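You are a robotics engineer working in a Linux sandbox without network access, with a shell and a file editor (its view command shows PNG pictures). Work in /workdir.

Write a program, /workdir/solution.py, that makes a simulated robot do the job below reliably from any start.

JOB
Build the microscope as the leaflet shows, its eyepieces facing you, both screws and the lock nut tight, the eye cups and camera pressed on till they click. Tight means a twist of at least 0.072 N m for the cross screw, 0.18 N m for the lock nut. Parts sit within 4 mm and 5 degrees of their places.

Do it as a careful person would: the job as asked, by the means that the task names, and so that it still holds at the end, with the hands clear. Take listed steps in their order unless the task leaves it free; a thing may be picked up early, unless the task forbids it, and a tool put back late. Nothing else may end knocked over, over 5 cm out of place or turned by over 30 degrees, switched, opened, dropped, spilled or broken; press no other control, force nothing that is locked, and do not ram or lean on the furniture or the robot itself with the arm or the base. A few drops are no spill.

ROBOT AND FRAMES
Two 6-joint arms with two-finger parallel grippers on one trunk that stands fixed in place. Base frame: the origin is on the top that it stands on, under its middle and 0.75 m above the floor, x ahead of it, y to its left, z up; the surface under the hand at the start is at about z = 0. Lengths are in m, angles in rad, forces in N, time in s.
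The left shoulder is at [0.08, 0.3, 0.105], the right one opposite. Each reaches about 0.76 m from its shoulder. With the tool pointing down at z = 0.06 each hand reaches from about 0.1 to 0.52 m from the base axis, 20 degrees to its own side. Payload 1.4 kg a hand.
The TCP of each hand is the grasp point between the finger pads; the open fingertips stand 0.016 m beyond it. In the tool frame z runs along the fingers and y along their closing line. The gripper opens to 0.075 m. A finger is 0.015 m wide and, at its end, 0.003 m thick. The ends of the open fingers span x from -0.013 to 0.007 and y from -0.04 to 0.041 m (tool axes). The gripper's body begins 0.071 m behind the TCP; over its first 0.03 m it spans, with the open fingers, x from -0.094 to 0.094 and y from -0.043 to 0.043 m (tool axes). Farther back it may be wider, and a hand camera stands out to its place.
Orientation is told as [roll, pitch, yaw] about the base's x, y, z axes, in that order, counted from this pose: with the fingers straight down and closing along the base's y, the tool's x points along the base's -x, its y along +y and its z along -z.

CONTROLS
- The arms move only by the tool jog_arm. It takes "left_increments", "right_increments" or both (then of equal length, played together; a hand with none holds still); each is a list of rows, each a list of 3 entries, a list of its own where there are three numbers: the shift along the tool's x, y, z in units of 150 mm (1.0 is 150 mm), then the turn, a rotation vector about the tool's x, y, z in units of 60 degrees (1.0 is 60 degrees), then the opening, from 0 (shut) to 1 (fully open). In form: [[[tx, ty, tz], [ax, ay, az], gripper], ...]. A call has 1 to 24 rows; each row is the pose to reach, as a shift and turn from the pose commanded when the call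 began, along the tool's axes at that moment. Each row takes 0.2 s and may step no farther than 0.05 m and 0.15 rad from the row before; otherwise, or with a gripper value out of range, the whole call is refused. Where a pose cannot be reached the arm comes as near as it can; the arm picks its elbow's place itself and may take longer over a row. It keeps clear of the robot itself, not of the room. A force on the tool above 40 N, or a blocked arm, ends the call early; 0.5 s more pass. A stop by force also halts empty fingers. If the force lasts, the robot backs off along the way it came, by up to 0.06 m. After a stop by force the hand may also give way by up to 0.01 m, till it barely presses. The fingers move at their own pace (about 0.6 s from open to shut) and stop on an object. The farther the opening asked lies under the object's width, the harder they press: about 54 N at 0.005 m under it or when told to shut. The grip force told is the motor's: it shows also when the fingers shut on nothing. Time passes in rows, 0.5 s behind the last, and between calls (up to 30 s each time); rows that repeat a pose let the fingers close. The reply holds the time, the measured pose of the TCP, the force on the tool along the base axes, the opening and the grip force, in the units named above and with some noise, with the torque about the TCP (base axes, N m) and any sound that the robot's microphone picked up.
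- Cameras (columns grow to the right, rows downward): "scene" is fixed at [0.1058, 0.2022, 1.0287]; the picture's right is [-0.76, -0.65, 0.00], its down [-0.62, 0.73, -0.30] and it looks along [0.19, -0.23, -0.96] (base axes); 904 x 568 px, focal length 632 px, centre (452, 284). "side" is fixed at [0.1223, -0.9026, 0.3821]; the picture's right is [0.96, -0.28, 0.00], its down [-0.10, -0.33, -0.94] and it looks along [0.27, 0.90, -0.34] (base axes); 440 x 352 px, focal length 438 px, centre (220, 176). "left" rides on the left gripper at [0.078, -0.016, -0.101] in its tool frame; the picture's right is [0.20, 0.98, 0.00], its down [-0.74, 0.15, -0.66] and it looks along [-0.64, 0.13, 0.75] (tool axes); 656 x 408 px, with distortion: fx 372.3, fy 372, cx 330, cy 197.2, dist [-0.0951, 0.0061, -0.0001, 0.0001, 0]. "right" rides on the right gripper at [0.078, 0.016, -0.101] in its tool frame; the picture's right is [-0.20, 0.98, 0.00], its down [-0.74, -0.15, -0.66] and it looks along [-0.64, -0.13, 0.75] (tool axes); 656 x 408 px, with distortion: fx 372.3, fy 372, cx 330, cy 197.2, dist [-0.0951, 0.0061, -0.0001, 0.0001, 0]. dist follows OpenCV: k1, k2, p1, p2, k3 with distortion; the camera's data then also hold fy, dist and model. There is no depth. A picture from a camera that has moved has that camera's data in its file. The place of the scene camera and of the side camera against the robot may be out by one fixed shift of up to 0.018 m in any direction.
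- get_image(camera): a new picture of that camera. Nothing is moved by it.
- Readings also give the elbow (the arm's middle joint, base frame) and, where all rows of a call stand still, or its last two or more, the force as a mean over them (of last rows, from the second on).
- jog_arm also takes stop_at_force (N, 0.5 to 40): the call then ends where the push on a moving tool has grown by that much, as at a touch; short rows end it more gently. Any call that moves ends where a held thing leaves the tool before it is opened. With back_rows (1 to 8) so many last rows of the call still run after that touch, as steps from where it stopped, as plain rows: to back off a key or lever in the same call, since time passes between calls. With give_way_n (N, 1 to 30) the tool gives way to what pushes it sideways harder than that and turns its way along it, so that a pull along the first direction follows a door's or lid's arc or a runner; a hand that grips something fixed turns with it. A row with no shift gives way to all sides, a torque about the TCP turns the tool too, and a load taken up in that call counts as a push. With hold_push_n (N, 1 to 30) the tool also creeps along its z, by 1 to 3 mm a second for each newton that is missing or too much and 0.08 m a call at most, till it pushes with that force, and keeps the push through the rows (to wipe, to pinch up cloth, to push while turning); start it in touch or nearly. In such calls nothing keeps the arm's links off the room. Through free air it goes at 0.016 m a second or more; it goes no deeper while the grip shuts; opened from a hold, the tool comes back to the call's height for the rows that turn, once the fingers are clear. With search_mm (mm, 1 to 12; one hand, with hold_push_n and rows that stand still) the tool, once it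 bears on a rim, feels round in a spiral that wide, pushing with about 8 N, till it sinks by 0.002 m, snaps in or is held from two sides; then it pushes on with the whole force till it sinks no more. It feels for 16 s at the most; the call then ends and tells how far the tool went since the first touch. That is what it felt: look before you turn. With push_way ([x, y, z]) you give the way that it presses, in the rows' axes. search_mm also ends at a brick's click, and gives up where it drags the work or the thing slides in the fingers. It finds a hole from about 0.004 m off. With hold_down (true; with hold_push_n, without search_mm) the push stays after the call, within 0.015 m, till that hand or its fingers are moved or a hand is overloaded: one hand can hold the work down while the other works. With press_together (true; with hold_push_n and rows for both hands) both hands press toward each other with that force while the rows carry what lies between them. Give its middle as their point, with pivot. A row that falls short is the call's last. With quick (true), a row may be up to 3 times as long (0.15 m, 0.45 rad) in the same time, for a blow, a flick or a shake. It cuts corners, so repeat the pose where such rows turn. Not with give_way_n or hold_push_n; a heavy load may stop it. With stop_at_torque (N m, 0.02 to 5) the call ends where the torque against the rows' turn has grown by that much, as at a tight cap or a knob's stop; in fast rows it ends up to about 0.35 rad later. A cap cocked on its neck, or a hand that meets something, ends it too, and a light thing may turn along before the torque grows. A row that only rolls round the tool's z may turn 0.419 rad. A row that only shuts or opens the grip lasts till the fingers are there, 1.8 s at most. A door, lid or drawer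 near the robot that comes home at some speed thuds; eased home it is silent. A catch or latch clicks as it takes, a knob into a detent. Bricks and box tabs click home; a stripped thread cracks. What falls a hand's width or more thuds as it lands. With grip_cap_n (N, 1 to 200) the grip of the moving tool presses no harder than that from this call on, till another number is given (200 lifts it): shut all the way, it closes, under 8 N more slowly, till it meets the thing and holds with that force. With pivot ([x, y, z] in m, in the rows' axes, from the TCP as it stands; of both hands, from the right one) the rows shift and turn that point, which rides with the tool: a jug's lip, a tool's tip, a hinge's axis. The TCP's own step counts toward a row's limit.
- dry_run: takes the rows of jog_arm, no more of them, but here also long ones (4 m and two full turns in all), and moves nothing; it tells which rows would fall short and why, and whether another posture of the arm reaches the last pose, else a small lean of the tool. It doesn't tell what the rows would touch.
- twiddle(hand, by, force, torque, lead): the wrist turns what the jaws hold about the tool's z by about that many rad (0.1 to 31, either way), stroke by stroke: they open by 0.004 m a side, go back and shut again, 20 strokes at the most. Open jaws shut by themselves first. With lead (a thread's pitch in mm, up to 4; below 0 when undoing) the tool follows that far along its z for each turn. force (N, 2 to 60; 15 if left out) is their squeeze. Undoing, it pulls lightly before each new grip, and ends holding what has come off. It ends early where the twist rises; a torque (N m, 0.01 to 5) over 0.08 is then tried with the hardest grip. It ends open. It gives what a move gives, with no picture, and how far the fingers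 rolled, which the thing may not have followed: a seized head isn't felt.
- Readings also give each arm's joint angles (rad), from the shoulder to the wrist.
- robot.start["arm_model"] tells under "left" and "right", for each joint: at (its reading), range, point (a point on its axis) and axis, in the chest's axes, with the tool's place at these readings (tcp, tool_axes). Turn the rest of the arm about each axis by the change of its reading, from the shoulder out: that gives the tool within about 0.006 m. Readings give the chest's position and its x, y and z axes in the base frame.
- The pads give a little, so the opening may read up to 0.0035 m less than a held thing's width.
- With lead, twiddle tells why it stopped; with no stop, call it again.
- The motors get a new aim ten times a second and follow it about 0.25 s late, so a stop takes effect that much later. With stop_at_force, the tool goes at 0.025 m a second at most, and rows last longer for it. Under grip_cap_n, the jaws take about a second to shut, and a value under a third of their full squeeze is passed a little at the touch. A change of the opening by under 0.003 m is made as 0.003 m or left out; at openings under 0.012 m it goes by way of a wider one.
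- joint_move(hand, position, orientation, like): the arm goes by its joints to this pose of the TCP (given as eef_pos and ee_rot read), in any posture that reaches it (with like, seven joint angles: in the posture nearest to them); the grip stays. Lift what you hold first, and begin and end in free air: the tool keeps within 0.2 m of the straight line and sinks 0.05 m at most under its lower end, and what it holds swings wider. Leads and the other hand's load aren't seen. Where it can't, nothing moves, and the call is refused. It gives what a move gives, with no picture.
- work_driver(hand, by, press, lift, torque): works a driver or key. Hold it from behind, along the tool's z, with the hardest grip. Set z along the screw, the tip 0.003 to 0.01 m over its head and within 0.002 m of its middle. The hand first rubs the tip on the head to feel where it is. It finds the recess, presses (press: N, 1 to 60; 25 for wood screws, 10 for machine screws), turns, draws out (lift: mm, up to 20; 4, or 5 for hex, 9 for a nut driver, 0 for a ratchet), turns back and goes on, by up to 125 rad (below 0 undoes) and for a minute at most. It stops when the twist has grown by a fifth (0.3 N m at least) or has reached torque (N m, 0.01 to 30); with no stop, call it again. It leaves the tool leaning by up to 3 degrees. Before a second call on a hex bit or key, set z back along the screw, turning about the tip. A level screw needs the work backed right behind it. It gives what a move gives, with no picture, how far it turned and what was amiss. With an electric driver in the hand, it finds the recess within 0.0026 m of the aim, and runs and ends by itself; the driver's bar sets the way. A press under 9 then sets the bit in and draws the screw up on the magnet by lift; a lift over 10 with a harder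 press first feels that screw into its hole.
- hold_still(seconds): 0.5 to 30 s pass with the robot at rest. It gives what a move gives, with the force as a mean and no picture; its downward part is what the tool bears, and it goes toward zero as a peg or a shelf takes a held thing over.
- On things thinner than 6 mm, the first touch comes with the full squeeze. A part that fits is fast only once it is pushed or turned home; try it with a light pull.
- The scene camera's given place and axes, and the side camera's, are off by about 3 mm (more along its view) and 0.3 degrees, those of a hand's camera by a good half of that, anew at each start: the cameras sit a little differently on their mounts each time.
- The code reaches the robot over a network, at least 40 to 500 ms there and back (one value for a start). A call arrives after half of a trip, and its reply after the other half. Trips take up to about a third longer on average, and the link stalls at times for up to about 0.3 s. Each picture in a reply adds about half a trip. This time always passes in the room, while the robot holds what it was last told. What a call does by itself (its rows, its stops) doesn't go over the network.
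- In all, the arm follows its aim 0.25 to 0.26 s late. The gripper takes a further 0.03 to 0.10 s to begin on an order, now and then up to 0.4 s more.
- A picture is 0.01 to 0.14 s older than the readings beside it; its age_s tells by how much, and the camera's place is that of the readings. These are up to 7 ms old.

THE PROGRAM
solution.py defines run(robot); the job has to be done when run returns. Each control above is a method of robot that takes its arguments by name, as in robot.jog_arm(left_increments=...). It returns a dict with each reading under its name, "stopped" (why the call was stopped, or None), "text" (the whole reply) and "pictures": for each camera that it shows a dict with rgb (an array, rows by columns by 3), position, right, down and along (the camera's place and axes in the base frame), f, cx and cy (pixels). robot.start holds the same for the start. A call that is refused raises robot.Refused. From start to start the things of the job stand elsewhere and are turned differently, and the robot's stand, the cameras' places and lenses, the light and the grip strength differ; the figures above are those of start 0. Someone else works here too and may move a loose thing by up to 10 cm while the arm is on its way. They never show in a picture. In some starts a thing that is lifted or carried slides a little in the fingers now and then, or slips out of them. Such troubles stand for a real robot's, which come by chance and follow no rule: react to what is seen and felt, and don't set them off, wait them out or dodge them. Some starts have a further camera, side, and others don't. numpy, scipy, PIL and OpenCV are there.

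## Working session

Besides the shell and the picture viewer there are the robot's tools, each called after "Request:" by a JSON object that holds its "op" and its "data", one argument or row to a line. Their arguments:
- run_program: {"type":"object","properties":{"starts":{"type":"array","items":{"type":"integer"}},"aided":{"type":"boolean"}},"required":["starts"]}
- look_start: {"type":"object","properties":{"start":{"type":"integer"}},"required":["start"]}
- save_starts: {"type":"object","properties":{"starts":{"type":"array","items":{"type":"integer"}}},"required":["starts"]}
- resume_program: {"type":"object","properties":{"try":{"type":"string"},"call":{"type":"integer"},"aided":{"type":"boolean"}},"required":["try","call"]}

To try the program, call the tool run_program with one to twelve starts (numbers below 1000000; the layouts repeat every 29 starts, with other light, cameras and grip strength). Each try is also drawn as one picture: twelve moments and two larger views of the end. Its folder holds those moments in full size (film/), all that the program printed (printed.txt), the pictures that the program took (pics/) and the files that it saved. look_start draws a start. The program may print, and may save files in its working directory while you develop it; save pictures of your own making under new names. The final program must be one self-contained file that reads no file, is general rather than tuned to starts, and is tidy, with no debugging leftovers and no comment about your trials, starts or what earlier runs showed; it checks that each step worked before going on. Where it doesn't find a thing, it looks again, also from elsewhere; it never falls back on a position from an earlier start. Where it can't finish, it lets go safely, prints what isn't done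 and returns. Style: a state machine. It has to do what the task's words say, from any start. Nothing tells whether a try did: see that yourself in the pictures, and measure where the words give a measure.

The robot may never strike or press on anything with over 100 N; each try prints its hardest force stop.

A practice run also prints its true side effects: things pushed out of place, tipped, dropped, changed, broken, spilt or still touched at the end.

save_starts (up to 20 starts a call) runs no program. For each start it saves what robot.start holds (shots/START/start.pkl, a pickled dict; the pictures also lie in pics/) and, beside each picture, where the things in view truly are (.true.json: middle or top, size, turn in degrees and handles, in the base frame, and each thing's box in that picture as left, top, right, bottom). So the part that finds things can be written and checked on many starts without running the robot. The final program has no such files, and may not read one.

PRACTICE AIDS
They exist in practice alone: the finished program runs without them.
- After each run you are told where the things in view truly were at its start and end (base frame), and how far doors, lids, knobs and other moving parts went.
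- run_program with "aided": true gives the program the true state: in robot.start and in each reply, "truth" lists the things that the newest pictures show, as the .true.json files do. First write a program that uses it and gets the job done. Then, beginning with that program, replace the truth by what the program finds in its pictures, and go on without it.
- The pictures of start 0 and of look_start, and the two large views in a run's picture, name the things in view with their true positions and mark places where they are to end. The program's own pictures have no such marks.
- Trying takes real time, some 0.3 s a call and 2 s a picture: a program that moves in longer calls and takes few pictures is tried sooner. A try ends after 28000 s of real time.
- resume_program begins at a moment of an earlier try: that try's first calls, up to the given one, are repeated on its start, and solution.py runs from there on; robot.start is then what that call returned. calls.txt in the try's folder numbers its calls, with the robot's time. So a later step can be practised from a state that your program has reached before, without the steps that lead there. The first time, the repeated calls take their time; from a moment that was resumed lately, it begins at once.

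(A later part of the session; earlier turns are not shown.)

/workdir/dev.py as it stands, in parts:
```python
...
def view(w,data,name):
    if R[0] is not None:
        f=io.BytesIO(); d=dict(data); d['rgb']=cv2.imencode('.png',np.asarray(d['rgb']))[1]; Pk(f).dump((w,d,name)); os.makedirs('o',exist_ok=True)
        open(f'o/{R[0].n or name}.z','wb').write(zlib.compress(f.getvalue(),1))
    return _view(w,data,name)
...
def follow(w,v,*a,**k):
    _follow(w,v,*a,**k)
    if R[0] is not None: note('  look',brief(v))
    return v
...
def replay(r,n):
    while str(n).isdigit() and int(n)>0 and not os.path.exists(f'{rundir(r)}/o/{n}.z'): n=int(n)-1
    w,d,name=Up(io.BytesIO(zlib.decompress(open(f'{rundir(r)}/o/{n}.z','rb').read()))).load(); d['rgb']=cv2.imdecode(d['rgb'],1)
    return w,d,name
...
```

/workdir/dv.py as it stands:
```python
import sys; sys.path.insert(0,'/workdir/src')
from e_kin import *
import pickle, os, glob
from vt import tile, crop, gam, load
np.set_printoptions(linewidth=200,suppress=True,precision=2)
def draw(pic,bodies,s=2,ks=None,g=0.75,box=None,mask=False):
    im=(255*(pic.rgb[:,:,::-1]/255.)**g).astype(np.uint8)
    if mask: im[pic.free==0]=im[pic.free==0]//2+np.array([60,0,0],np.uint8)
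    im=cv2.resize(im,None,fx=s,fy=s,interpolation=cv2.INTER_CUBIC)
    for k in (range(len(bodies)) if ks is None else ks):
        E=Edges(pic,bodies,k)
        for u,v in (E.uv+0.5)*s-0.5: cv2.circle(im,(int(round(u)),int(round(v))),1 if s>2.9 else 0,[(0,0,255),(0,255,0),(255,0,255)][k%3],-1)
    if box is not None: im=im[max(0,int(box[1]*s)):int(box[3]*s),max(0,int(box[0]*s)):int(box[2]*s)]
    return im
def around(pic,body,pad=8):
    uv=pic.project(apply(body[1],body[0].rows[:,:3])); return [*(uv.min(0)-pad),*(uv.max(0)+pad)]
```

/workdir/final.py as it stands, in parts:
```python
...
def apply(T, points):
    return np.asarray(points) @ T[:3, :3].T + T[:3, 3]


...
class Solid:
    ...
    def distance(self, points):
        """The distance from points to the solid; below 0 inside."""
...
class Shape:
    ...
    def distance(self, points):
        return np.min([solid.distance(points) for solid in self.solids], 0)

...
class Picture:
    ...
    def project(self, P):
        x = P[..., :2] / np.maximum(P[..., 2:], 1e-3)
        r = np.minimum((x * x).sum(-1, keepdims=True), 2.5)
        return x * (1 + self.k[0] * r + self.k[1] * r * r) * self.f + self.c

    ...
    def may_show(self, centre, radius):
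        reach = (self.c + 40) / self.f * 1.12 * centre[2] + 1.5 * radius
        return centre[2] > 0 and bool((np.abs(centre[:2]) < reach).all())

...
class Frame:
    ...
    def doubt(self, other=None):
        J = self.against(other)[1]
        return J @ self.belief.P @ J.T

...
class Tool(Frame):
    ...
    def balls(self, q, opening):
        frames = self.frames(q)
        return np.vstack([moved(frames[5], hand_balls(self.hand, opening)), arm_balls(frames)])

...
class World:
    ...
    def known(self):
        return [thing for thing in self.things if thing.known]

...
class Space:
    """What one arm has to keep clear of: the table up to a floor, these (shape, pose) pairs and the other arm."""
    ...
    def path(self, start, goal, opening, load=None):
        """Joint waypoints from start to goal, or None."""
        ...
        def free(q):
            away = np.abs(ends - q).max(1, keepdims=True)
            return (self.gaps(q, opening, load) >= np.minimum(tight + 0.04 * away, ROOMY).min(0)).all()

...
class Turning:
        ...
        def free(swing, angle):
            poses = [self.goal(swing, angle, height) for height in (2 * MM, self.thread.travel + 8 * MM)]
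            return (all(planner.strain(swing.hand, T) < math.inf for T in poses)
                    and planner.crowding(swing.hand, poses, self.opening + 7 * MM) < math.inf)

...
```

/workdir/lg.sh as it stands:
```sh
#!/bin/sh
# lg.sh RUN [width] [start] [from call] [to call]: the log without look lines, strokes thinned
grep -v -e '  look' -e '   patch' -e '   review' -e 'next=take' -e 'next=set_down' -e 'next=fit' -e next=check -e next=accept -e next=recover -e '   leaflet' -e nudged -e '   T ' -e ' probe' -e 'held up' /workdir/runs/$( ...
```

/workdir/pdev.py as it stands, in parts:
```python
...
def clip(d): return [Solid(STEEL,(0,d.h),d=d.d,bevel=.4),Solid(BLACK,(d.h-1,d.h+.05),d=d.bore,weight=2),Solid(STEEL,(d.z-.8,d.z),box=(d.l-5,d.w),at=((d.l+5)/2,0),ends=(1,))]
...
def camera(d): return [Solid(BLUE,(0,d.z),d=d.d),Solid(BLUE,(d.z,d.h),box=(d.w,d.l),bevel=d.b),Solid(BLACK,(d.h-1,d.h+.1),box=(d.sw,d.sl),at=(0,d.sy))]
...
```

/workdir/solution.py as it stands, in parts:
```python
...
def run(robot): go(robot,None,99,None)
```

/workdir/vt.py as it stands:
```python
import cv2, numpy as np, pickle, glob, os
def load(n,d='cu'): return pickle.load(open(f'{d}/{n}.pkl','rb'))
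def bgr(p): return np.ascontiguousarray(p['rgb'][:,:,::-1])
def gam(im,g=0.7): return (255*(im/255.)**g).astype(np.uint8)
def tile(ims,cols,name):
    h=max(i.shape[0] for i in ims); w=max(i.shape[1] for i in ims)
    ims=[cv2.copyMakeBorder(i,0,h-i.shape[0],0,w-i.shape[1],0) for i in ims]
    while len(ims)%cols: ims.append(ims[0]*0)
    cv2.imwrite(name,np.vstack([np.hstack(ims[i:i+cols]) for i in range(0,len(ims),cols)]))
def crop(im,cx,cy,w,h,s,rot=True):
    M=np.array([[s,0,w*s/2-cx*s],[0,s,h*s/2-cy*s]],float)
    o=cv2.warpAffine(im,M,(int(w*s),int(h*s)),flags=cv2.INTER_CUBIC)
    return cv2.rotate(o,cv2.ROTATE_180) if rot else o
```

```bash
cd /workdir; awk '$1>=107 && $1<=116' runs/057_start7/calls.txt | cut -c1-150 | head -12; python3 ov.py 57_7 111 114 -s 1
```

```text
107 223.9 s get_image
108 229.7 s jog_arm
109 234.8 s jog_arm
110 237.4 s jog_arm
111 237.9 s get_image
112 243.4 s jog_arm
113 248.0 s jog_arm
114 248.5 s get_image
115 254.0 s jog_arm
116 258.0 s jog_arm
111 base:179/0.92 arm:349/0.78 colum:200/0.81 eyepi:88/0.83 lamp:68/0.67 space:64/0.81
114 colum:82/0.17
```

View /workdir/v/a.png

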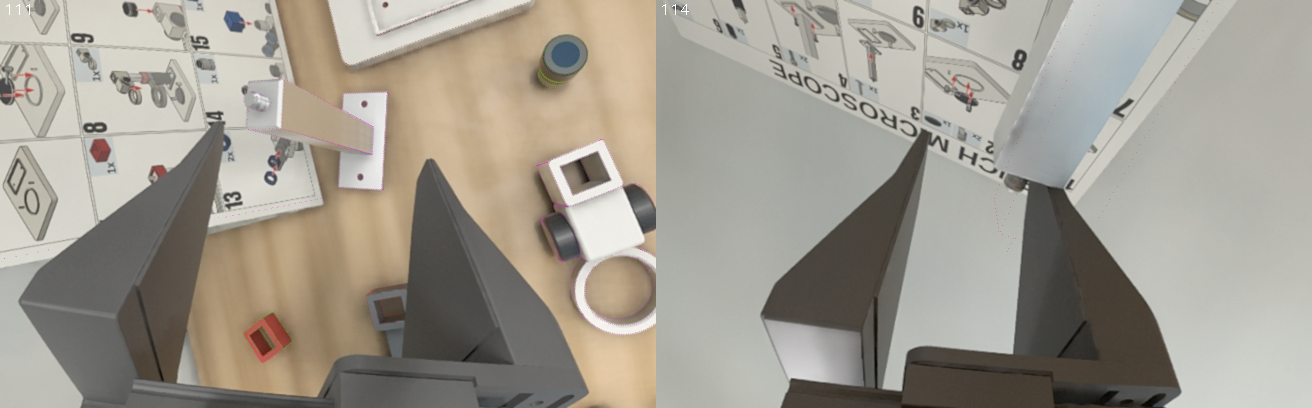

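```bash
cd /workdir; cat > t40.py <<'E'
from dev import *
w,d,name=replay('57_7',111); w.follow(w.view(d,name)); w2,d2,_=replay('57_7',114)
tool=w.tools['left']; col=next(t for t in w.things if t.kind is COLUMN); q1=w2.tools['left'].q
print(tool.q,q1,tool.width,w2.tools['left'].width, col.T[:3,3], np.sqrt(np.diag(col.doubt(tool))))
sp=Space(w,'left',[(t.shape,t.T) for t in w.known()]); path=sp.path(tool.q,q1,0.075); print(np.array(path))
for a,b in zip([tool.q]+path,path):
    for s in np.linspace(0,1,7):
        q=a+(b-a)*s; B=tool.balls(q,0.04); dd=col.shape.distance(apply(inv(col.T),B[:,:3]))-B[:,3]; print('%.0f'%(dd.min()*1e3),end=' ')
    print('|',end='')
print(); print(tool.offsets.x/DEG, np.sqrt(np.diag(w.belief.P)[tool.offsets.slot])/DEG)
E
python3 t40.py; ls runs/057_start7/film | head -3; awk '$1>=114 && $1<=135' runs/057_start7/log.txt | grep -E "look|patch" | cut -c1-140 | head -20
```

```text
[-0.54  0.61  1.03  0.93 -0.56 -1.67] [-0.92  0.62  1.43 -0.24  0.57 -0.28] 0.0751 0.0398 [ 0.48 -0.13 -0.  ] [0. 0. 0. 0. 0. 0.]
[[-0.67  0.46  1.21  0.38 -0.02 -1.02]
 [-0.93  0.55  1.46 -0.2   0.59 -0.28]
 [-0.93  0.58  1.44 -0.22  0.58 -0.28]
 [-0.92  0.62  1.43 -0.24  0.57 -0.28]]
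39 37 37 32 30 34 47 |47 37 31 24 16 9 1 |1 2 2 2 2 1 1 |1 2 2 1 -0 -2 -2 |
[ 0.12  0.4  -0.05 -0.61 -1.01 -0.12] [0.51 0.45 0.59 0.58 0.19 0.27]
00_0s.png
01_106s.png
02_214s.png
114   look colum:82/0.17
118   look base:166/0.90 arm:125/0.87 eyepi:48/0.83 clip:41/0.69 nut:41/0.95 disc:33/0.93 camer:12/0.56
118    patch [369 61] 55.52 1.06 column 0.00
118    patch [472 82] 16.42 1.17 column 0.00
121   look base:182/0.97 lamp:248/0.84 arm:176/0.90 head:169/0.86 barre:149/0.89 block:67/0.86 camer:55/0.95 cup:47/0.91 disc:46/0.94 cup:46
121    patch [531 414] 72.07 1.572 column 0.00
121    patch [221 187] 60.96 1.695 column 0.00
121    patch [313 229] 28.49 1.67 camera tube 1.68 column 0.00
121    patch [727 335] 20.81 1.61 column 0.00
121    patch [736 306] 20.3 1.625 column 0.00
124   look base:274/0.80 arm:196/0.69 space:69/0.93 disc:66/0.87 clip:47/0.76 clip:47/0.79 eyepi:24/0.63
124    patch [401 42] 42.77 0.8832 column 0.00
126   look arm:347/0.76 base:49/0.91 lamp:114/0.70 space:68/0.86 eyepi:62/0.83 nut:40/0.96
126    patch [330 127] 67.46 1.073 column 0.00
128   look base:196/0.90 lamp:323/0.89 arm:317/0.82 space:82/0.78 space:52/0.88 eyepi:45/0.69 camer:26/0.64 clip:25/0.66
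128    patch [497 145] 32.29 1.252 column 0.00
130   look arm:360/0.76 lamp:323/0.82 eyepi:73/0.85 space:69/0.85 nut:37/0.91
130    patch [296 192] 67.98 1.038 column 0.00
130    patch [398 35] 28.53 1.151 column 0.00
130    patch [401 52] 16.44 1.156 column 0.00
```

```bash
cd /workdir; ./lg.sh 57 200 4 1012 1034 | grep -E "errand|load|grip"; ./lg.sh 57 200 23 1405 1427 | grep -E "errand|load|grip"; python3 - <<'E'
import subprocess,cv2,numpy as np
ims=[]
for r,ns in (('57_4','1032 1036 1038'),('57_23','1430 1435 1437')):
    print(subprocess.run(f'python3 ov.py {r} {ns} -s 1.5 -k eyepiece -c 0,0,310,260',shell=True,capture_output=True,text=True).stdout); ims.append(cv2.imread('v/a.png'))
cv2.imwrite('v/a.png',np.vstack(ims))
E
```

```text
1016 errand left eyepiece eyepiece True r c0.5 l10 w28 h60 z40 r c1.2 l10 w28 h10 z40 b0.6 [0.298 -0.0658]
1023 grip eyepiece 0.0265 [-0.0 0.4 0.8|0.3 -0.1 0.1]
1027 load eyepiece 0.6465 [0.3 -0.1 -0.6|-0.1 -0.4 0.0]
1415 errand right eyepiece eyepiece True r c0.4 l10 w28 h-180^ z40 r c1.0 l10 w28 h23 z40 b0.5 [0.335 -0.151]
1423 grip eyepiece 0.0267 [-0.3 -0.6 0.3|-0.3 -0.1 -0.2]
1427 load eyepiece 0.7862 [0.1 0.1 -0.4|0.0 -0.3 0.0]
1032 head:219/0.56 eyepi:81/0.64
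1036 head:234/0.58 eyepi:66/0.57
1038 head:185/0.19 eyepi:61/0.81

1430 base:83/0.94 head:169/0.53 camer:96/0.85 lamp:86/0.90 eyepi:79/0.79 barre:72/0.85 cup:69/0.83 eyepi:38/0.88 block:35/0.96 arm:31/0.72 tube:19/0.72 nut:12/0.41
1435 base:89/0.92 head:153/0.62 camer:97/0.85 lamp:98/0.89 barre:85/0.85 eyepi:79/0.81 cup:70/0.83 eyepi:41/0.87 arm:36/0.73 block:21/0.88 nut:11/0.60 disc:7/0.07
1437 base:97/0.95 head:154/0.44 lamp:115/0.91 camer:98/0.86 barre:100/0.85 cup:71/0.83 eyepi:80/0.75 arm:43/0.75 eyepi:39/0.84 block:26/0.88 nut:10/0.31 disc:11/0.19
```

View /workdir/v/a.png

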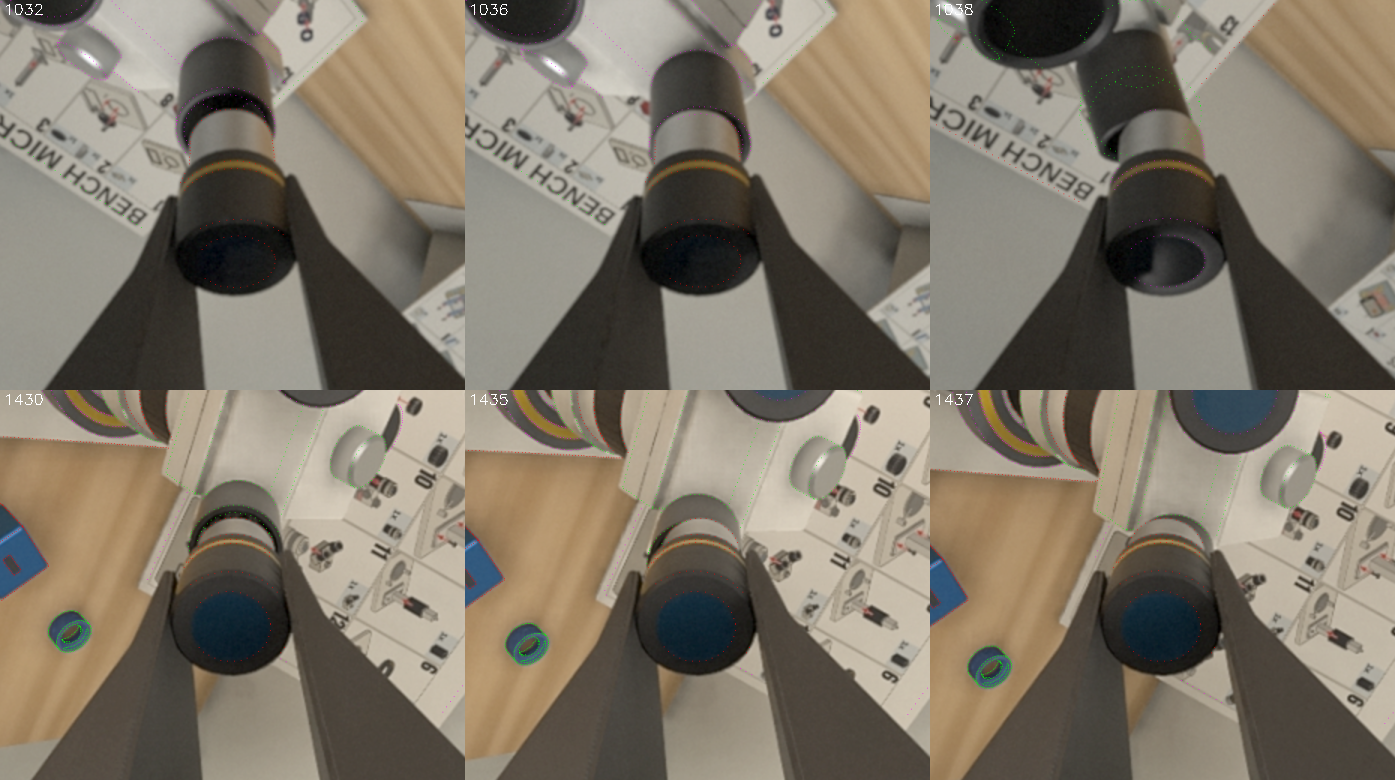

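```bash
cd /workdir; cat t3.py | head -50; for s in 1 2 4 23; do grep -E "  look" runs/057_start$s/log.txt | awk -v s=$s '{for(i=3;i<=NF;i++) if($i~/^head:/){split(substr($i,6),a,"/"); if(a[1]>330) printf "%s:%s:%s ",s,$1,substr($i,6)}}' | cut -c1-700; echo; done
```

```text
# fit dims of given kinds
from t1 import *
data=pickle.load(open('views.pkl','rb'))
def views(kind,most=40):
    out=[]; inst=[]
    for st,(parts,V) in data.items():
        for i,(k,T) in enumerate(parts):
            if k!=kind: continue
            inst.append(T.copy())
            for d,h,C,mount,cov in V:
                c=apply(inv(C)@T,SH[k].centre)
                if c[2]<.03 or norm(c)>.34 or norm(c[:2])>1.3*c[2]: continue
                pic=Picture(d)
                for hull in finger_hulls(h,.075): pic.cover(apply(inv(mount),hull),4)
                others=[(SH[a],inv(C)@b) for j,(a,b) in enumerate(parts) if j!=i and norm(b[:3,3]-C[:3,3])<norm(c)+.1]
                a=Edges(pic,[(SH[k],inv(C)@T)]+others,0).weight.sum()
                if a>12: out.append([a,pic,C,len(inst)-1,others,np.zeros(6)])
    out.sort(key=lambda v:-v[0]); return out[:most],inst
def fit(kind,fixed=(),reaches=(6,5,4,3,2.5,2,1.5,1.5,1.2,1.2),show=8):
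    V,inst=views(kind); dims=pdev.DIM[kind]; free=[k for k in dims if k not in fixed]; m=len(free); n=m+3*len(inst)
    for r in reaches:
        sh=pdev.make(kind); sh.outline(np.ones(3)); var=[pdev.make(kind,{**dims,f:dims[f]+.01},sh) for f in free]
        A=np.diag([.3]*m+[1e4,1e4,10]*len(inst)); b=np.zeros(n); qs=[]; back=[]
        for v in V:
            a,pic,C,i,others,x=v; T=nudge(x)@inv(C)@inst[i]
            E=Edges(pic,[(sh,T)]+others,0)
            if len(E.P)<5: continue
            res,tr=E.match(pic,r); J=E.jacobian(pic,T); eye=inv(T)[:3,3]; D=np.zeros((len(res),n))
            D[:,:m]=np.clip(np.stack([(J[:,:3]*(s.outline(eye)[0][E.index]-E.P)).sum(1)/.01 for s in var],1),-8,8)
            D[:,m+3*i:m+3*i+3]=(J@adjoint(inv(inst[i])@pose([*inst[i][:2,3],0])))[:,[0,1,5]]
            Jc=J@adjoint(inv(T)); w=tr*E.weight/(1+(res/(.7*r))**2)**2*.5; Wc=np.linalg.inv(spread(.35*MM,.1))
            Hi=np.linalg.inv((Jc.T*w)@Jc+Wc); B=(D.T*w)@Jc; g=(Jc.T*w)@res-Wc@x
            A+=(D.T*w)@D-B@Hi@B.T; b+=(D.T*w)@res-B@Hi@g; back.append((v,Hi,B,g)); qs.append((tr*(abs(res)<1.1))@E.weight/E.weight.sum())
        dx=np.linalg.solve(A,b)
        for f,d in zip(free,dx): dims[f]=round(dims[f]+float(np.clip(d,-2,2)),2)
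        for i in range(len(inst)):
            d=dx[m+3*i:m+3*i+3]; inst[i]=shift(d[0],d[1],0)@about(inst[i][:3,3],rz(d[2]))@inst[i]
        for v,Hi,B,g in back: v[5]=v[5]+Hi@(g-B.T@dx)
    sd=np.sqrt(np.diag(np.linalg.inv(A)))
    print(kind,len(V),'q',np.round(np.mean(qs),2),' '.join(f'{f}={dims[f]:.1f}'+(f'({s:.1f})' if s>.25 else '') for f,s in zip(free,sd)))
    json.dump(pdev.DIM,open('dims.json','w'))
    ims=[]; sh=pdev.make(kind)
    for a,pic,C,i,others,x in V[:2*show:2]:
        body=(sh,nudge(x)@inv(C)@inst[i]); box=np.clip(around(pic,body),0,[656,408,656,408]); s=380/max(box[2]-box[0],box[3]-box[1])
        ims.append(draw(pic,[body]+others,s,ks=[0],box=box))
    return ims
if __name__=='__main__':
    ims=[]; ks=sys.argv[2:]
    for k in ks:
        k,*fx=k.split(':'); ims+=fit(k,fixed=['b']+fx,show=int(sys.argv[1]))
1:1055:377/0.81 1:1092:335/0.67 1:1111:331/0.64 

2:321:444/0.56 2:324:433/0.55 2:975:344/0.42 2:977:375/0.58 2:979:334/0.31 2:1001:349/0.64 2:1003:383/0.64 2:1042:361/0.58 

4:982:341/0.78 4:1300:359/0.67 4:1320:363/0.72 4:1346:346/0.69 4:1350:366/0.73 4:1370:364/0.73 

23:1191:352/0.75 23:1253:384/0.71 
```

```bash
cd /workdir; cat > mv.py <<'E'
# mv.py kind scale w h run:n ... : overlays of one kind from several runs (raw with -r)
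from dev import *
from vt import tile
kn,s,W,H_=sys.argv[1],float(sys.argv[2]),int(sys.argv[3]),int(sys.argv[4]); ims=[]
for a in [a for a in sys.argv[5:] if ':' in a]:
    r,n=a.split(':'); w,d,name=replay(r,n); v=w.follow(w.view(d,name)); back=inv(v.camera.T)
    vis=[t for t in w.known() if v.picture.may_show(apply(back@t.T,t.shape.centre),t.shape.radius)]
    t=max((t for t in vis if kn in t.kind.name),key=lambda t:v.amount.get(t,0)); vis.remove(t); vis=[t]+vis; print(a,'%.0f/%.2f'%(v.amount[t],v.quality.get(t,0)),end=' ')
    im=dv.draw(v.picture,[(x.shape,back@x.T) for x in vis],max(s,2),ks=[] if '-r' in sys.argv else [0],g=0.7); S=max(s,2)
    uv=v.picture.project(apply(back@t.T,t.shape.centre)); x,y=int(np.clip(uv[0]-W/2,0,v.picture.free.shape[1]-W)),int(np.clip(uv[1]-H_/2,0,v.picture.free.shape[0]-H_))
    im=im[int(S*y):int(S*y)+int(S*H_),int(S*x):int(S*x)+int(S*W)]; im=cv2.resize(im,None,fx=s/S,fy=s/S,interpolation=cv2.INTER_AREA); cv2.putText(im,a,(3,14),0,.5,(255,255,255)); ims.append(im)
tile(ims,min(len(ims),max(1,1500//ims[0].shape[1])),'v/a.png')
E
python3 mv.py head 2 250 250 57_2:321 57_2:977 57_2:1042 57_4:1320 57_23:1253 57_1:1092
```

```text
57_2:321 444/0.56 57_2:977 375/0.58 57_2:1042 361/0.58 57_4:1320 363/0.72 57_23:1253 384/0.71 57_1:1092 335/0.67 
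```

View /workdir/v/a.png

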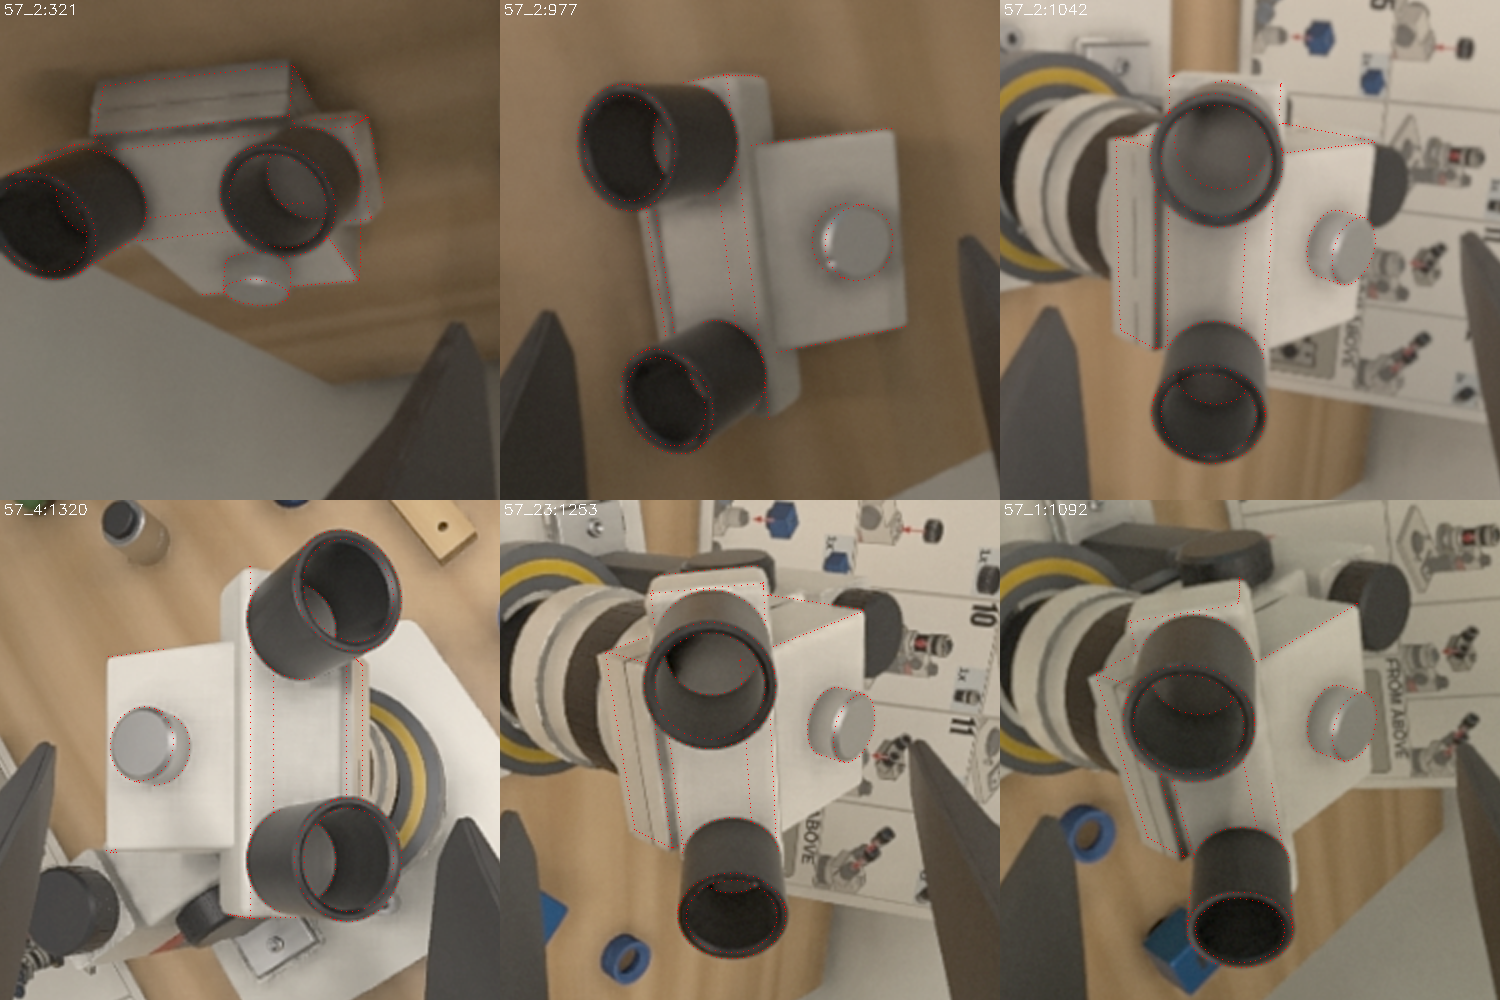

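```bash
cd /workdir; sed -n 1,150p src/b_shape.py
```

```text
from a_geom import *
# ---------------------------------------------------------------------------------------------
# Shapes are made of boxes and tubes.

WOOD, WHITE, BLACK, GREY, STEEL, RED, BLUE, YELLOW, LENS, PAPER, PINE = range(11)
ALBEDO = np.array([(160, 120, 75), (195, 195, 180), (48, 46, 45), (85, 87, 88), (140, 135, 125),
                   (160, 40, 30), (30, 70, 140), (210, 175, 50), (30, 55, 80), (185, 180, 165),
                   (175, 140, 80)], float)
CORNERS = np.array([(x, y, z) for x in (-1, 1) for y in (-1, 1) for z in (-1, 1)])
WALL_SHADE = np.array([0.74, 0.68, 0.62])


class Solid:
    """A box or a tube along z, perhaps with a hole through it. Sizes are given in millimetres."""

    def __init__(self, colour, z, box=None, d=None, hole=None, bore=None, at=(0, 0), frame=None,
                 bevel=0.0, corner=0.0, weight=1.0, ends=(1, -1)):
        self.colour, self.bevel, self.weight, self.ends = colour, bevel * MM, weight, ends
        self.T = (np.eye(4) if frame is None else frame) @ mm(at[0], at[1], (z[0] + z[1]) / 2)
        self.back = inv(self.T)
        self.height = (z[1] - z[0]) * MM / 2
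        self.round = box is None
        self.outer = np.array((d, d) if self.round else box) * MM / 2
        hole = (bore, bore) if bore else hole
        self.inner = None if hole is None else np.array(hole) * MM / 2
        self.corner = self.outer[0] if self.round else corner * MM
        self.counts = {}
        rim = self.outer * (np.c_[np.cos(np.arange(16) * math.pi / 8), np.sin(np.arange(16) * math.pi / 8)] if self.round else CORNERS[::2, :2])
        self.corners = apply(self.T, [(*p, z) for p in rim for z in (-self.height, self.height)])

    def count(self, key, value):
        return self.counts.setdefault(key, int(round(value)))

    def span(self, o, d, half):
        """Where rays enter and leave the endless prism with these half sizes."""
        if self.round:
            a, b = np.maximum(d[:, 0] ** 2 + d[:, 1] ** 2, 1e-12), d[:, :2] @ o[:2]
            square = b * b - a * (o[:2] @ o[:2] - half[0] ** 2)
            root, met = np.sqrt(np.abs(square)), square > 0
            near, far = (-b - root) / a, (-b + root) / a
        else:
            t0, t1 = (-half - o[:2]) / d[:, :2], (half - o[:2]) / d[:, :2]
            near, far = np.minimum(t0, t1), np.maximum(t0, t1)
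            near, far = np.maximum(near[:, 0], near[:, 1]), np.minimum(far[:, 0], far[:, 1])
            met = near < far
        return np.where(met, near, np.inf), np.where(met, far, -np.inf)

    def hit(self, eye, rays):
        """The depth at which rays meet the solid, and the face: 0 an end, 1 or 2 a wall, 5 or 6 inside."""
        o, d = apply(self.back, eye), rays @ self.T[:3, :3] + 1e-12
        enter, leave = self.span(o, d, self.outer)
        z0, z1 = (-self.height - o[2]) / d[:, 2], (self.height - o[2]) / d[:, 2]
        cap = np.minimum(z0, z1)
        t, far = np.maximum(enter, cap), np.minimum(leave, np.maximum(z0, z1))
        face, half = (enter > cap).astype(int), self.outer
        if self.inner is not None:
            enter, leave = self.span(o, d, self.inner)
            inside = (t > enter) & (t < leave)
            t, face = np.where(inside, leave, t), np.where(inside, 5, face)
            half = np.where(inside[:, None], self.inner, self.outer)
        t = np.where((t < far) & (t > 0), t, np.inf)
        if not self.round:
            p = np.abs(o[:2] + d[:, :2] * np.minimum(t, 9)[:, None])
            if self.corner > 2 * MM:
                over = np.maximum(p - self.outer + self.corner, 0)
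                t = np.where((face == 0) & (np.hypot(over[:, 0], over[:, 1]) > self.corner), np.inf, t)
            p = p / half
            face = face + ((face > 0) & (p[:, 1] > p[:, 0]))
        return t, face

    def distance(self, points):
        """The distance from points to the solid; below 0 inside."""
        p = np.abs(apply(self.back, points))
        z = p[:, 2] - self.height
        if self.round:
            r = np.hypot(p[:, 0], p[:, 1])
            side = r - self.corner if self.inner is None else np.maximum(r - self.corner, self.inner[0] - r)
        else:
            x, y = (p[:, :2] - self.outer + self.corner).T
            side = np.hypot(np.maximum(x, 0), np.maximum(y, 0)) + np.minimum(np.maximum(x, y), 0) - self.corner
        return np.hypot(np.maximum(side, 0), np.maximum(z, 0)) + np.minimum(np.maximum(side, z), 0)

    def skin(self, step):
        """Points over the outer walls and the ends."""
        P = self.rim(self.outer, self.corner, step, "skin")[0]
        zs = np.linspace(-self.height, self.height, int(2 * self.height / step) + 2)
        return apply(self.T, [(*p, z) for p in P for z in zs] + [(0, 0, zs[0]), (0, 0, zs[-1])])

    def rim(self, half, corner, step, key):
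        """Points and outward normals round a rounded rectangle."""
        points, normals, core = [], [], half - corner
        for k, n in enumerate(np.array([(1.0, 0), (0, 1), (-1, 0), (0, -1)])):
            t = np.array([-n[1], n[0]])
            length = abs(core @ t)
            m = self.count((key, k % 2), 2 * length / step)
            points += [n * abs(half @ n) + t * length * ((2 * i + 1) / m - 1) for i in range(m)]
            normals += [n] * m
            m = self.count(key, max(1.57 * corner / step, 3) if self.round or corner > 2 * MM else 0)
            for a in (k + (np.arange(m) + 0.5) / max(m, 1)) * math.pi / 2:
                normals.append(np.array([math.cos(a), math.sin(a)]))
                points.append(core * np.sign(n + t) + normals[-1] * corner)
        return np.array(points), np.array(normals)

    def edges(self, step):
        """Rows of a point, the normals of its two faces and the bevel, along the sharp edges."""
        rims = [(self.outer, self.corner, 1)]
        if self.inner is not None:
            rims.append((self.inner, self.inner[0] if self.round else 0.0, -1))
        rows = []
        for half, corner, sign in rims:
            P, N = self.rim(half, corner, step, sign)
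            one = np.ones((len(P), 1))
            for up in self.ends:
                rows.append(np.hstack([P, up * self.height * one, sign * N, 0 * one, 0 * N, up * one,
                                       self.bevel * (sign > 0) * one]))
        if not self.round:
            m = self.count("z", max(2 * self.height / step, 1))
            rows.append([[sx * self.outer[0], sy * self.outer[1], self.height * ((2 * i + 1) / m - 1),
                          sx, 0, 0, 0, sy, 0, max(self.corner, self.bevel)]
                         for sx in (1, -1) for sy in (1, -1) for i in range(m)])
        rows, R = np.vstack(rows), self.T[:3, :3]
        return np.hstack([apply(self.T, rows[:, :3]), rows[:, 3:6] @ R.T, rows[:, 6:9] @ R.T, rows[:, 9:]])

    def limbs(self, eye, step):
        """Points and tangents of the two lines along which a tube's wall turns away from the eye."""
        o, r, length = apply(self.back, eye), self.corner, max(self.height - self.bevel, 0)
        m = self.count("z", 2 * length / step)
        spread = math.acos(r / max(math.hypot(o[0], o[1]), 1.001 * r))
        a = np.repeat(math.atan2(o[1], o[0]) + np.array([spread, -spread]), m)
        z = np.tile(length * ((2 * np.arange(m) + 1) / max(m, 1) - 1), 2)
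        return apply(self.T, np.c_[r * np.cos(a), r * np.sin(a), z]), np.tile(self.T[:3, 2], (2 * m, 1))


class Shape:
    """A rigid body made of solids, with samples every step millimetres along edges that may look blur millimetres off."""

    def __init__(self, solids, step=1.5, blur=0.35):
        self.solids, self.step, self.blur = solids, step * MM, blur * MM
        rows = [solid.edges(self.step) for solid in solids]
        self.owner = np.repeat(np.arange(len(solids)), [len(r) for r in rows])
        self.rows = np.vstack(rows)
        corners = np.vstack([solid.corners for solid in solids])
        self.low, self.high = corners.min(0), corners.max(0)
        self.centre = (self.low + self.high) / 2
        self.radius = np.linalg.norm(corners - self.centre, axis=1).max()

    def distance(self, points):
        return np.min([solid.distance(points) for solid in self.solids], 0)

    def outline(self, eye):
```

```bash
cd /workdir; wc -l src/*.py; cat dev.py; cat rs.sh; cat solution.py
```

```text
   128 src/a_geom.py
   187 src/b_shape.py
   192 src/c_parts.py
   216 src/d_picture.py
   127 src/e_kin.py
   184 src/f_belief.py
   227 src/g_world.py
   237 src/h_find.py
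   124 src/h_space.py
   272 src/i_plan.py
   161 src/j_arm.py
   278 src/k_hands.py
   192 src/l_fit.py
   144 src/m_turn.py
    93 src/n_base.py
   229 src/o_job.py
  2991 total
# dev harness: call counting, checkpoints, overlays, truth
import sys,os,pickle,json,time,io
sys.path[:0]=['/workdir','/workdir/src']
import importlib
MODS=sorted(f[:-3] for f in os.listdir('/workdir/src') if f.endswith('.py'))
top=importlib.import_module(MODS[-1]); globals().update({k:v for k,v in vars(top).items() if not k.startswith('__')})
import dv
from t6 import KN,truth_pose,things_of,LEAF,desc
import resource
def fmt(x):
    if isinstance(x,np.ndarray):
        if x.shape==(6,): return '[%s|%s]'%(' '.join('%.1f'%(v*1e3) for v in x[:3]),' '.join('%.1f'%(v/DEG) for v in x[3:]))
        return '['+' '.join('%.3g'%v for v in x.ravel())+']'
    return '%.4g'%x if isinstance(x,float) else str(x)
class Rob:
    def __init__(s,robot): s.r,s.n,s.start,s.Refused,s.t,s.truth=robot,0,robot.start,robot.Refused,0,None; s.log=open('log.txt','w')
    def __getattr__(s,k):
        def f(**kw):
            s.n+=1; r=getattr(s.r,k)(**kw); s.t=r.get('time_s',s.t)
            if 'truth' in r: s.truth=things_of(r['truth'])
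            ex=[l for l in r.get('text','').split('\n') if not l.startswith(('time_s','left_','right_','chest','stops so far')) and 'joints allow' not in l and (k!='get_image' or 'heard' in l or 'snap' in l)]
            if ex: s.note('   !',' / '.join(ex)[:400])
            return r
        return f
    def note(s,*a): print(s.n,*map(fmt,a),file=s.log,flush=True)
R=[None]
def _note(*a): R[0].note(*a) if R[0] else print(*map(fmt,a))
for m in MODS:
    if hasattr(sys.modules[m],'note'): sys.modules[m].note=_note; sys.modules[m].desc=desc
note=_note
NAMED={}
for k,v in list(globals().items()):
    if isinstance(v,Kind):
        NAMED[k]=v; NAMED[k+'.s']=v.shape
        for i,g in enumerate(v.grips): NAMED[f'{k}.g{i}']=g
for i,st in enumerate(STEPS): NAMED[f'st{i}']=st
IDS={id(v):k for k,v in NAMED.items()}
class Pk(pickle.Pickler):
    def persistent_id(s,o): return 'robot' if isinstance(o,Rob) else 'blanks' if type(o) is dict and isinstance(o.get('right'),Picture) else IDS.get(id(o))
class Up(pickle.Unpickler):
    def persistent_load(s,k): return R[0] if k=='robot' else World.blanks if k=='blanks' else NAMED[k]
World.blanks={h:Picture(pickle.load(open('/workdir/shots/1/start.pkl','rb'))['pictures'][h]) for h in HANDS}
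def save(obj,tag):
    os.makedirs('ck',exist_ok=True); Pk(open(f'ck/{R[0].n}.pkl','wb')).dump(obj); note('== checkpoint',tag,'t=%.0f cpu=%.0f'%(R[0].t,time.process_time()))
def restore(path):
    if R[0] is not None: R[0].n=int(os.path.basename(path)[:-4])
    return Up(open(path,'rb')).load()
import zlib
_view,_follow=World.view,World.follow
def view(w,data,name):
    if R[0] is not None:
        f=io.BytesIO(); d=dict(data); d['rgb']=cv2.imencode('.png',np.asarray(d['rgb']))[1]; Pk(f).dump((w,d,name)); os.makedirs('o',exist_ok=True)
        open(f'o/{R[0].n or name}.z','wb').write(zlib.compress(f.getvalue(),1))
    return _view(w,data,name)
def brief(v): return ' '.join(f'{t.kind.name.split()[-1][:5]}:{v.amount[t]:.0f}/{q:.2f}' for t,q in v.quality.items())
def follow(w,v,*a,**k):
    _follow(w,v,*a,**k)
    if R[0] is not None: note('  look',brief(v))
    return v
World.view,World.follow=view,follow
def rundir(r):
    import glob; r=str(r); return glob.glob(f'/workdir/runs/{int(r.split("_")[0]):03d}_start{r.split("_")[1] if "_" in r else "*"}')[0]
def replay(r,n):
    while str(n).isdigit() and int(n)>0 and not os.path.exists(f'{rundir(r)}/o/{n}.z'): n=int(n)-1
    w,d,name=Up(io.BytesIO(zlib.decompress(open(f'{rundir(r)}/o/{n}.z','rb').read()))).load(); d['rgb']=cv2.imdecode(d['rgb'],1)
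    return w,d,name
def start(robot):
    R[0]=Rob(robot); return R[0]
def from_truth(w,truth):
    for t in truth:
        k=KN.get(t['name'])
        if k is None: continue
        T=truth_pose(t,k)
        if any(x.kind is k and norm(apply(x.T,k.shape.centre)-apply(T,k.shape.centre))<0.012 for x in w.known()): continue
        x=next((x for x in w.things if x.kind is k and not x.known),None)
        if x: x.put(T,1.5*MM,1.5 if k.folds or k is SCREW else .1)
import o_job,traceback
o_job.desc=desc
UPTO=[99]
def _ck(job):
    job.trouble=job.__dict__.get('trouble')
    save(job,'%s next=%s'%(job.step and job.step.name,job.state and job.state.__name__))
    if len(job.built)-1>=UPTO[0] or R[0].n>3000: job.state=None
o_job.checkpoint=_ck
def go(robot,resume=None,upto=99,fix=None):
    rob=start(robot); UPTO[0]=upto
    try:
        job=restore(f'/workdir/runs/{resume[0]}/ck/{resume[1]}.pkl') if resume else Job(rob)
        if fix: job=fix(job,rob) or job
        job.run()
    except Exception: note(traceback.format_exc())
Lost.__reduce__=lambda s:(Lost,(s.thing,))
Arm.holding=0.0
World.clicked=False
Thing.rise=UP*HOVER
Thing.play=np.zeros((6,6))
Tool.slack=0.0
World.refused=[]
World.rng=np.random.default_rng(0)
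if os.getcwd()=='/workdir' and os.path.exists('v/a.png'): os.remove('v/a.png')
#!/bin/sh
# rs.sh TRY CALL UPTO [fixname]: write a solution.py that resumes the job (TRY - = fresh)
if [ "$1" = - ]; then R=None; else R="('$1',$2)"; fi
printf "import sys; sys.path.insert(0,'/workdir')\nfrom fixes import *\ndef run(robot): go(robot,$R,$3,${4:-None})\n" > /workdir/solution.py
import sys; sys.path.insert(0,'/workdir')
from fixes import *
def run(robot): go(robot,None,99,None)
```

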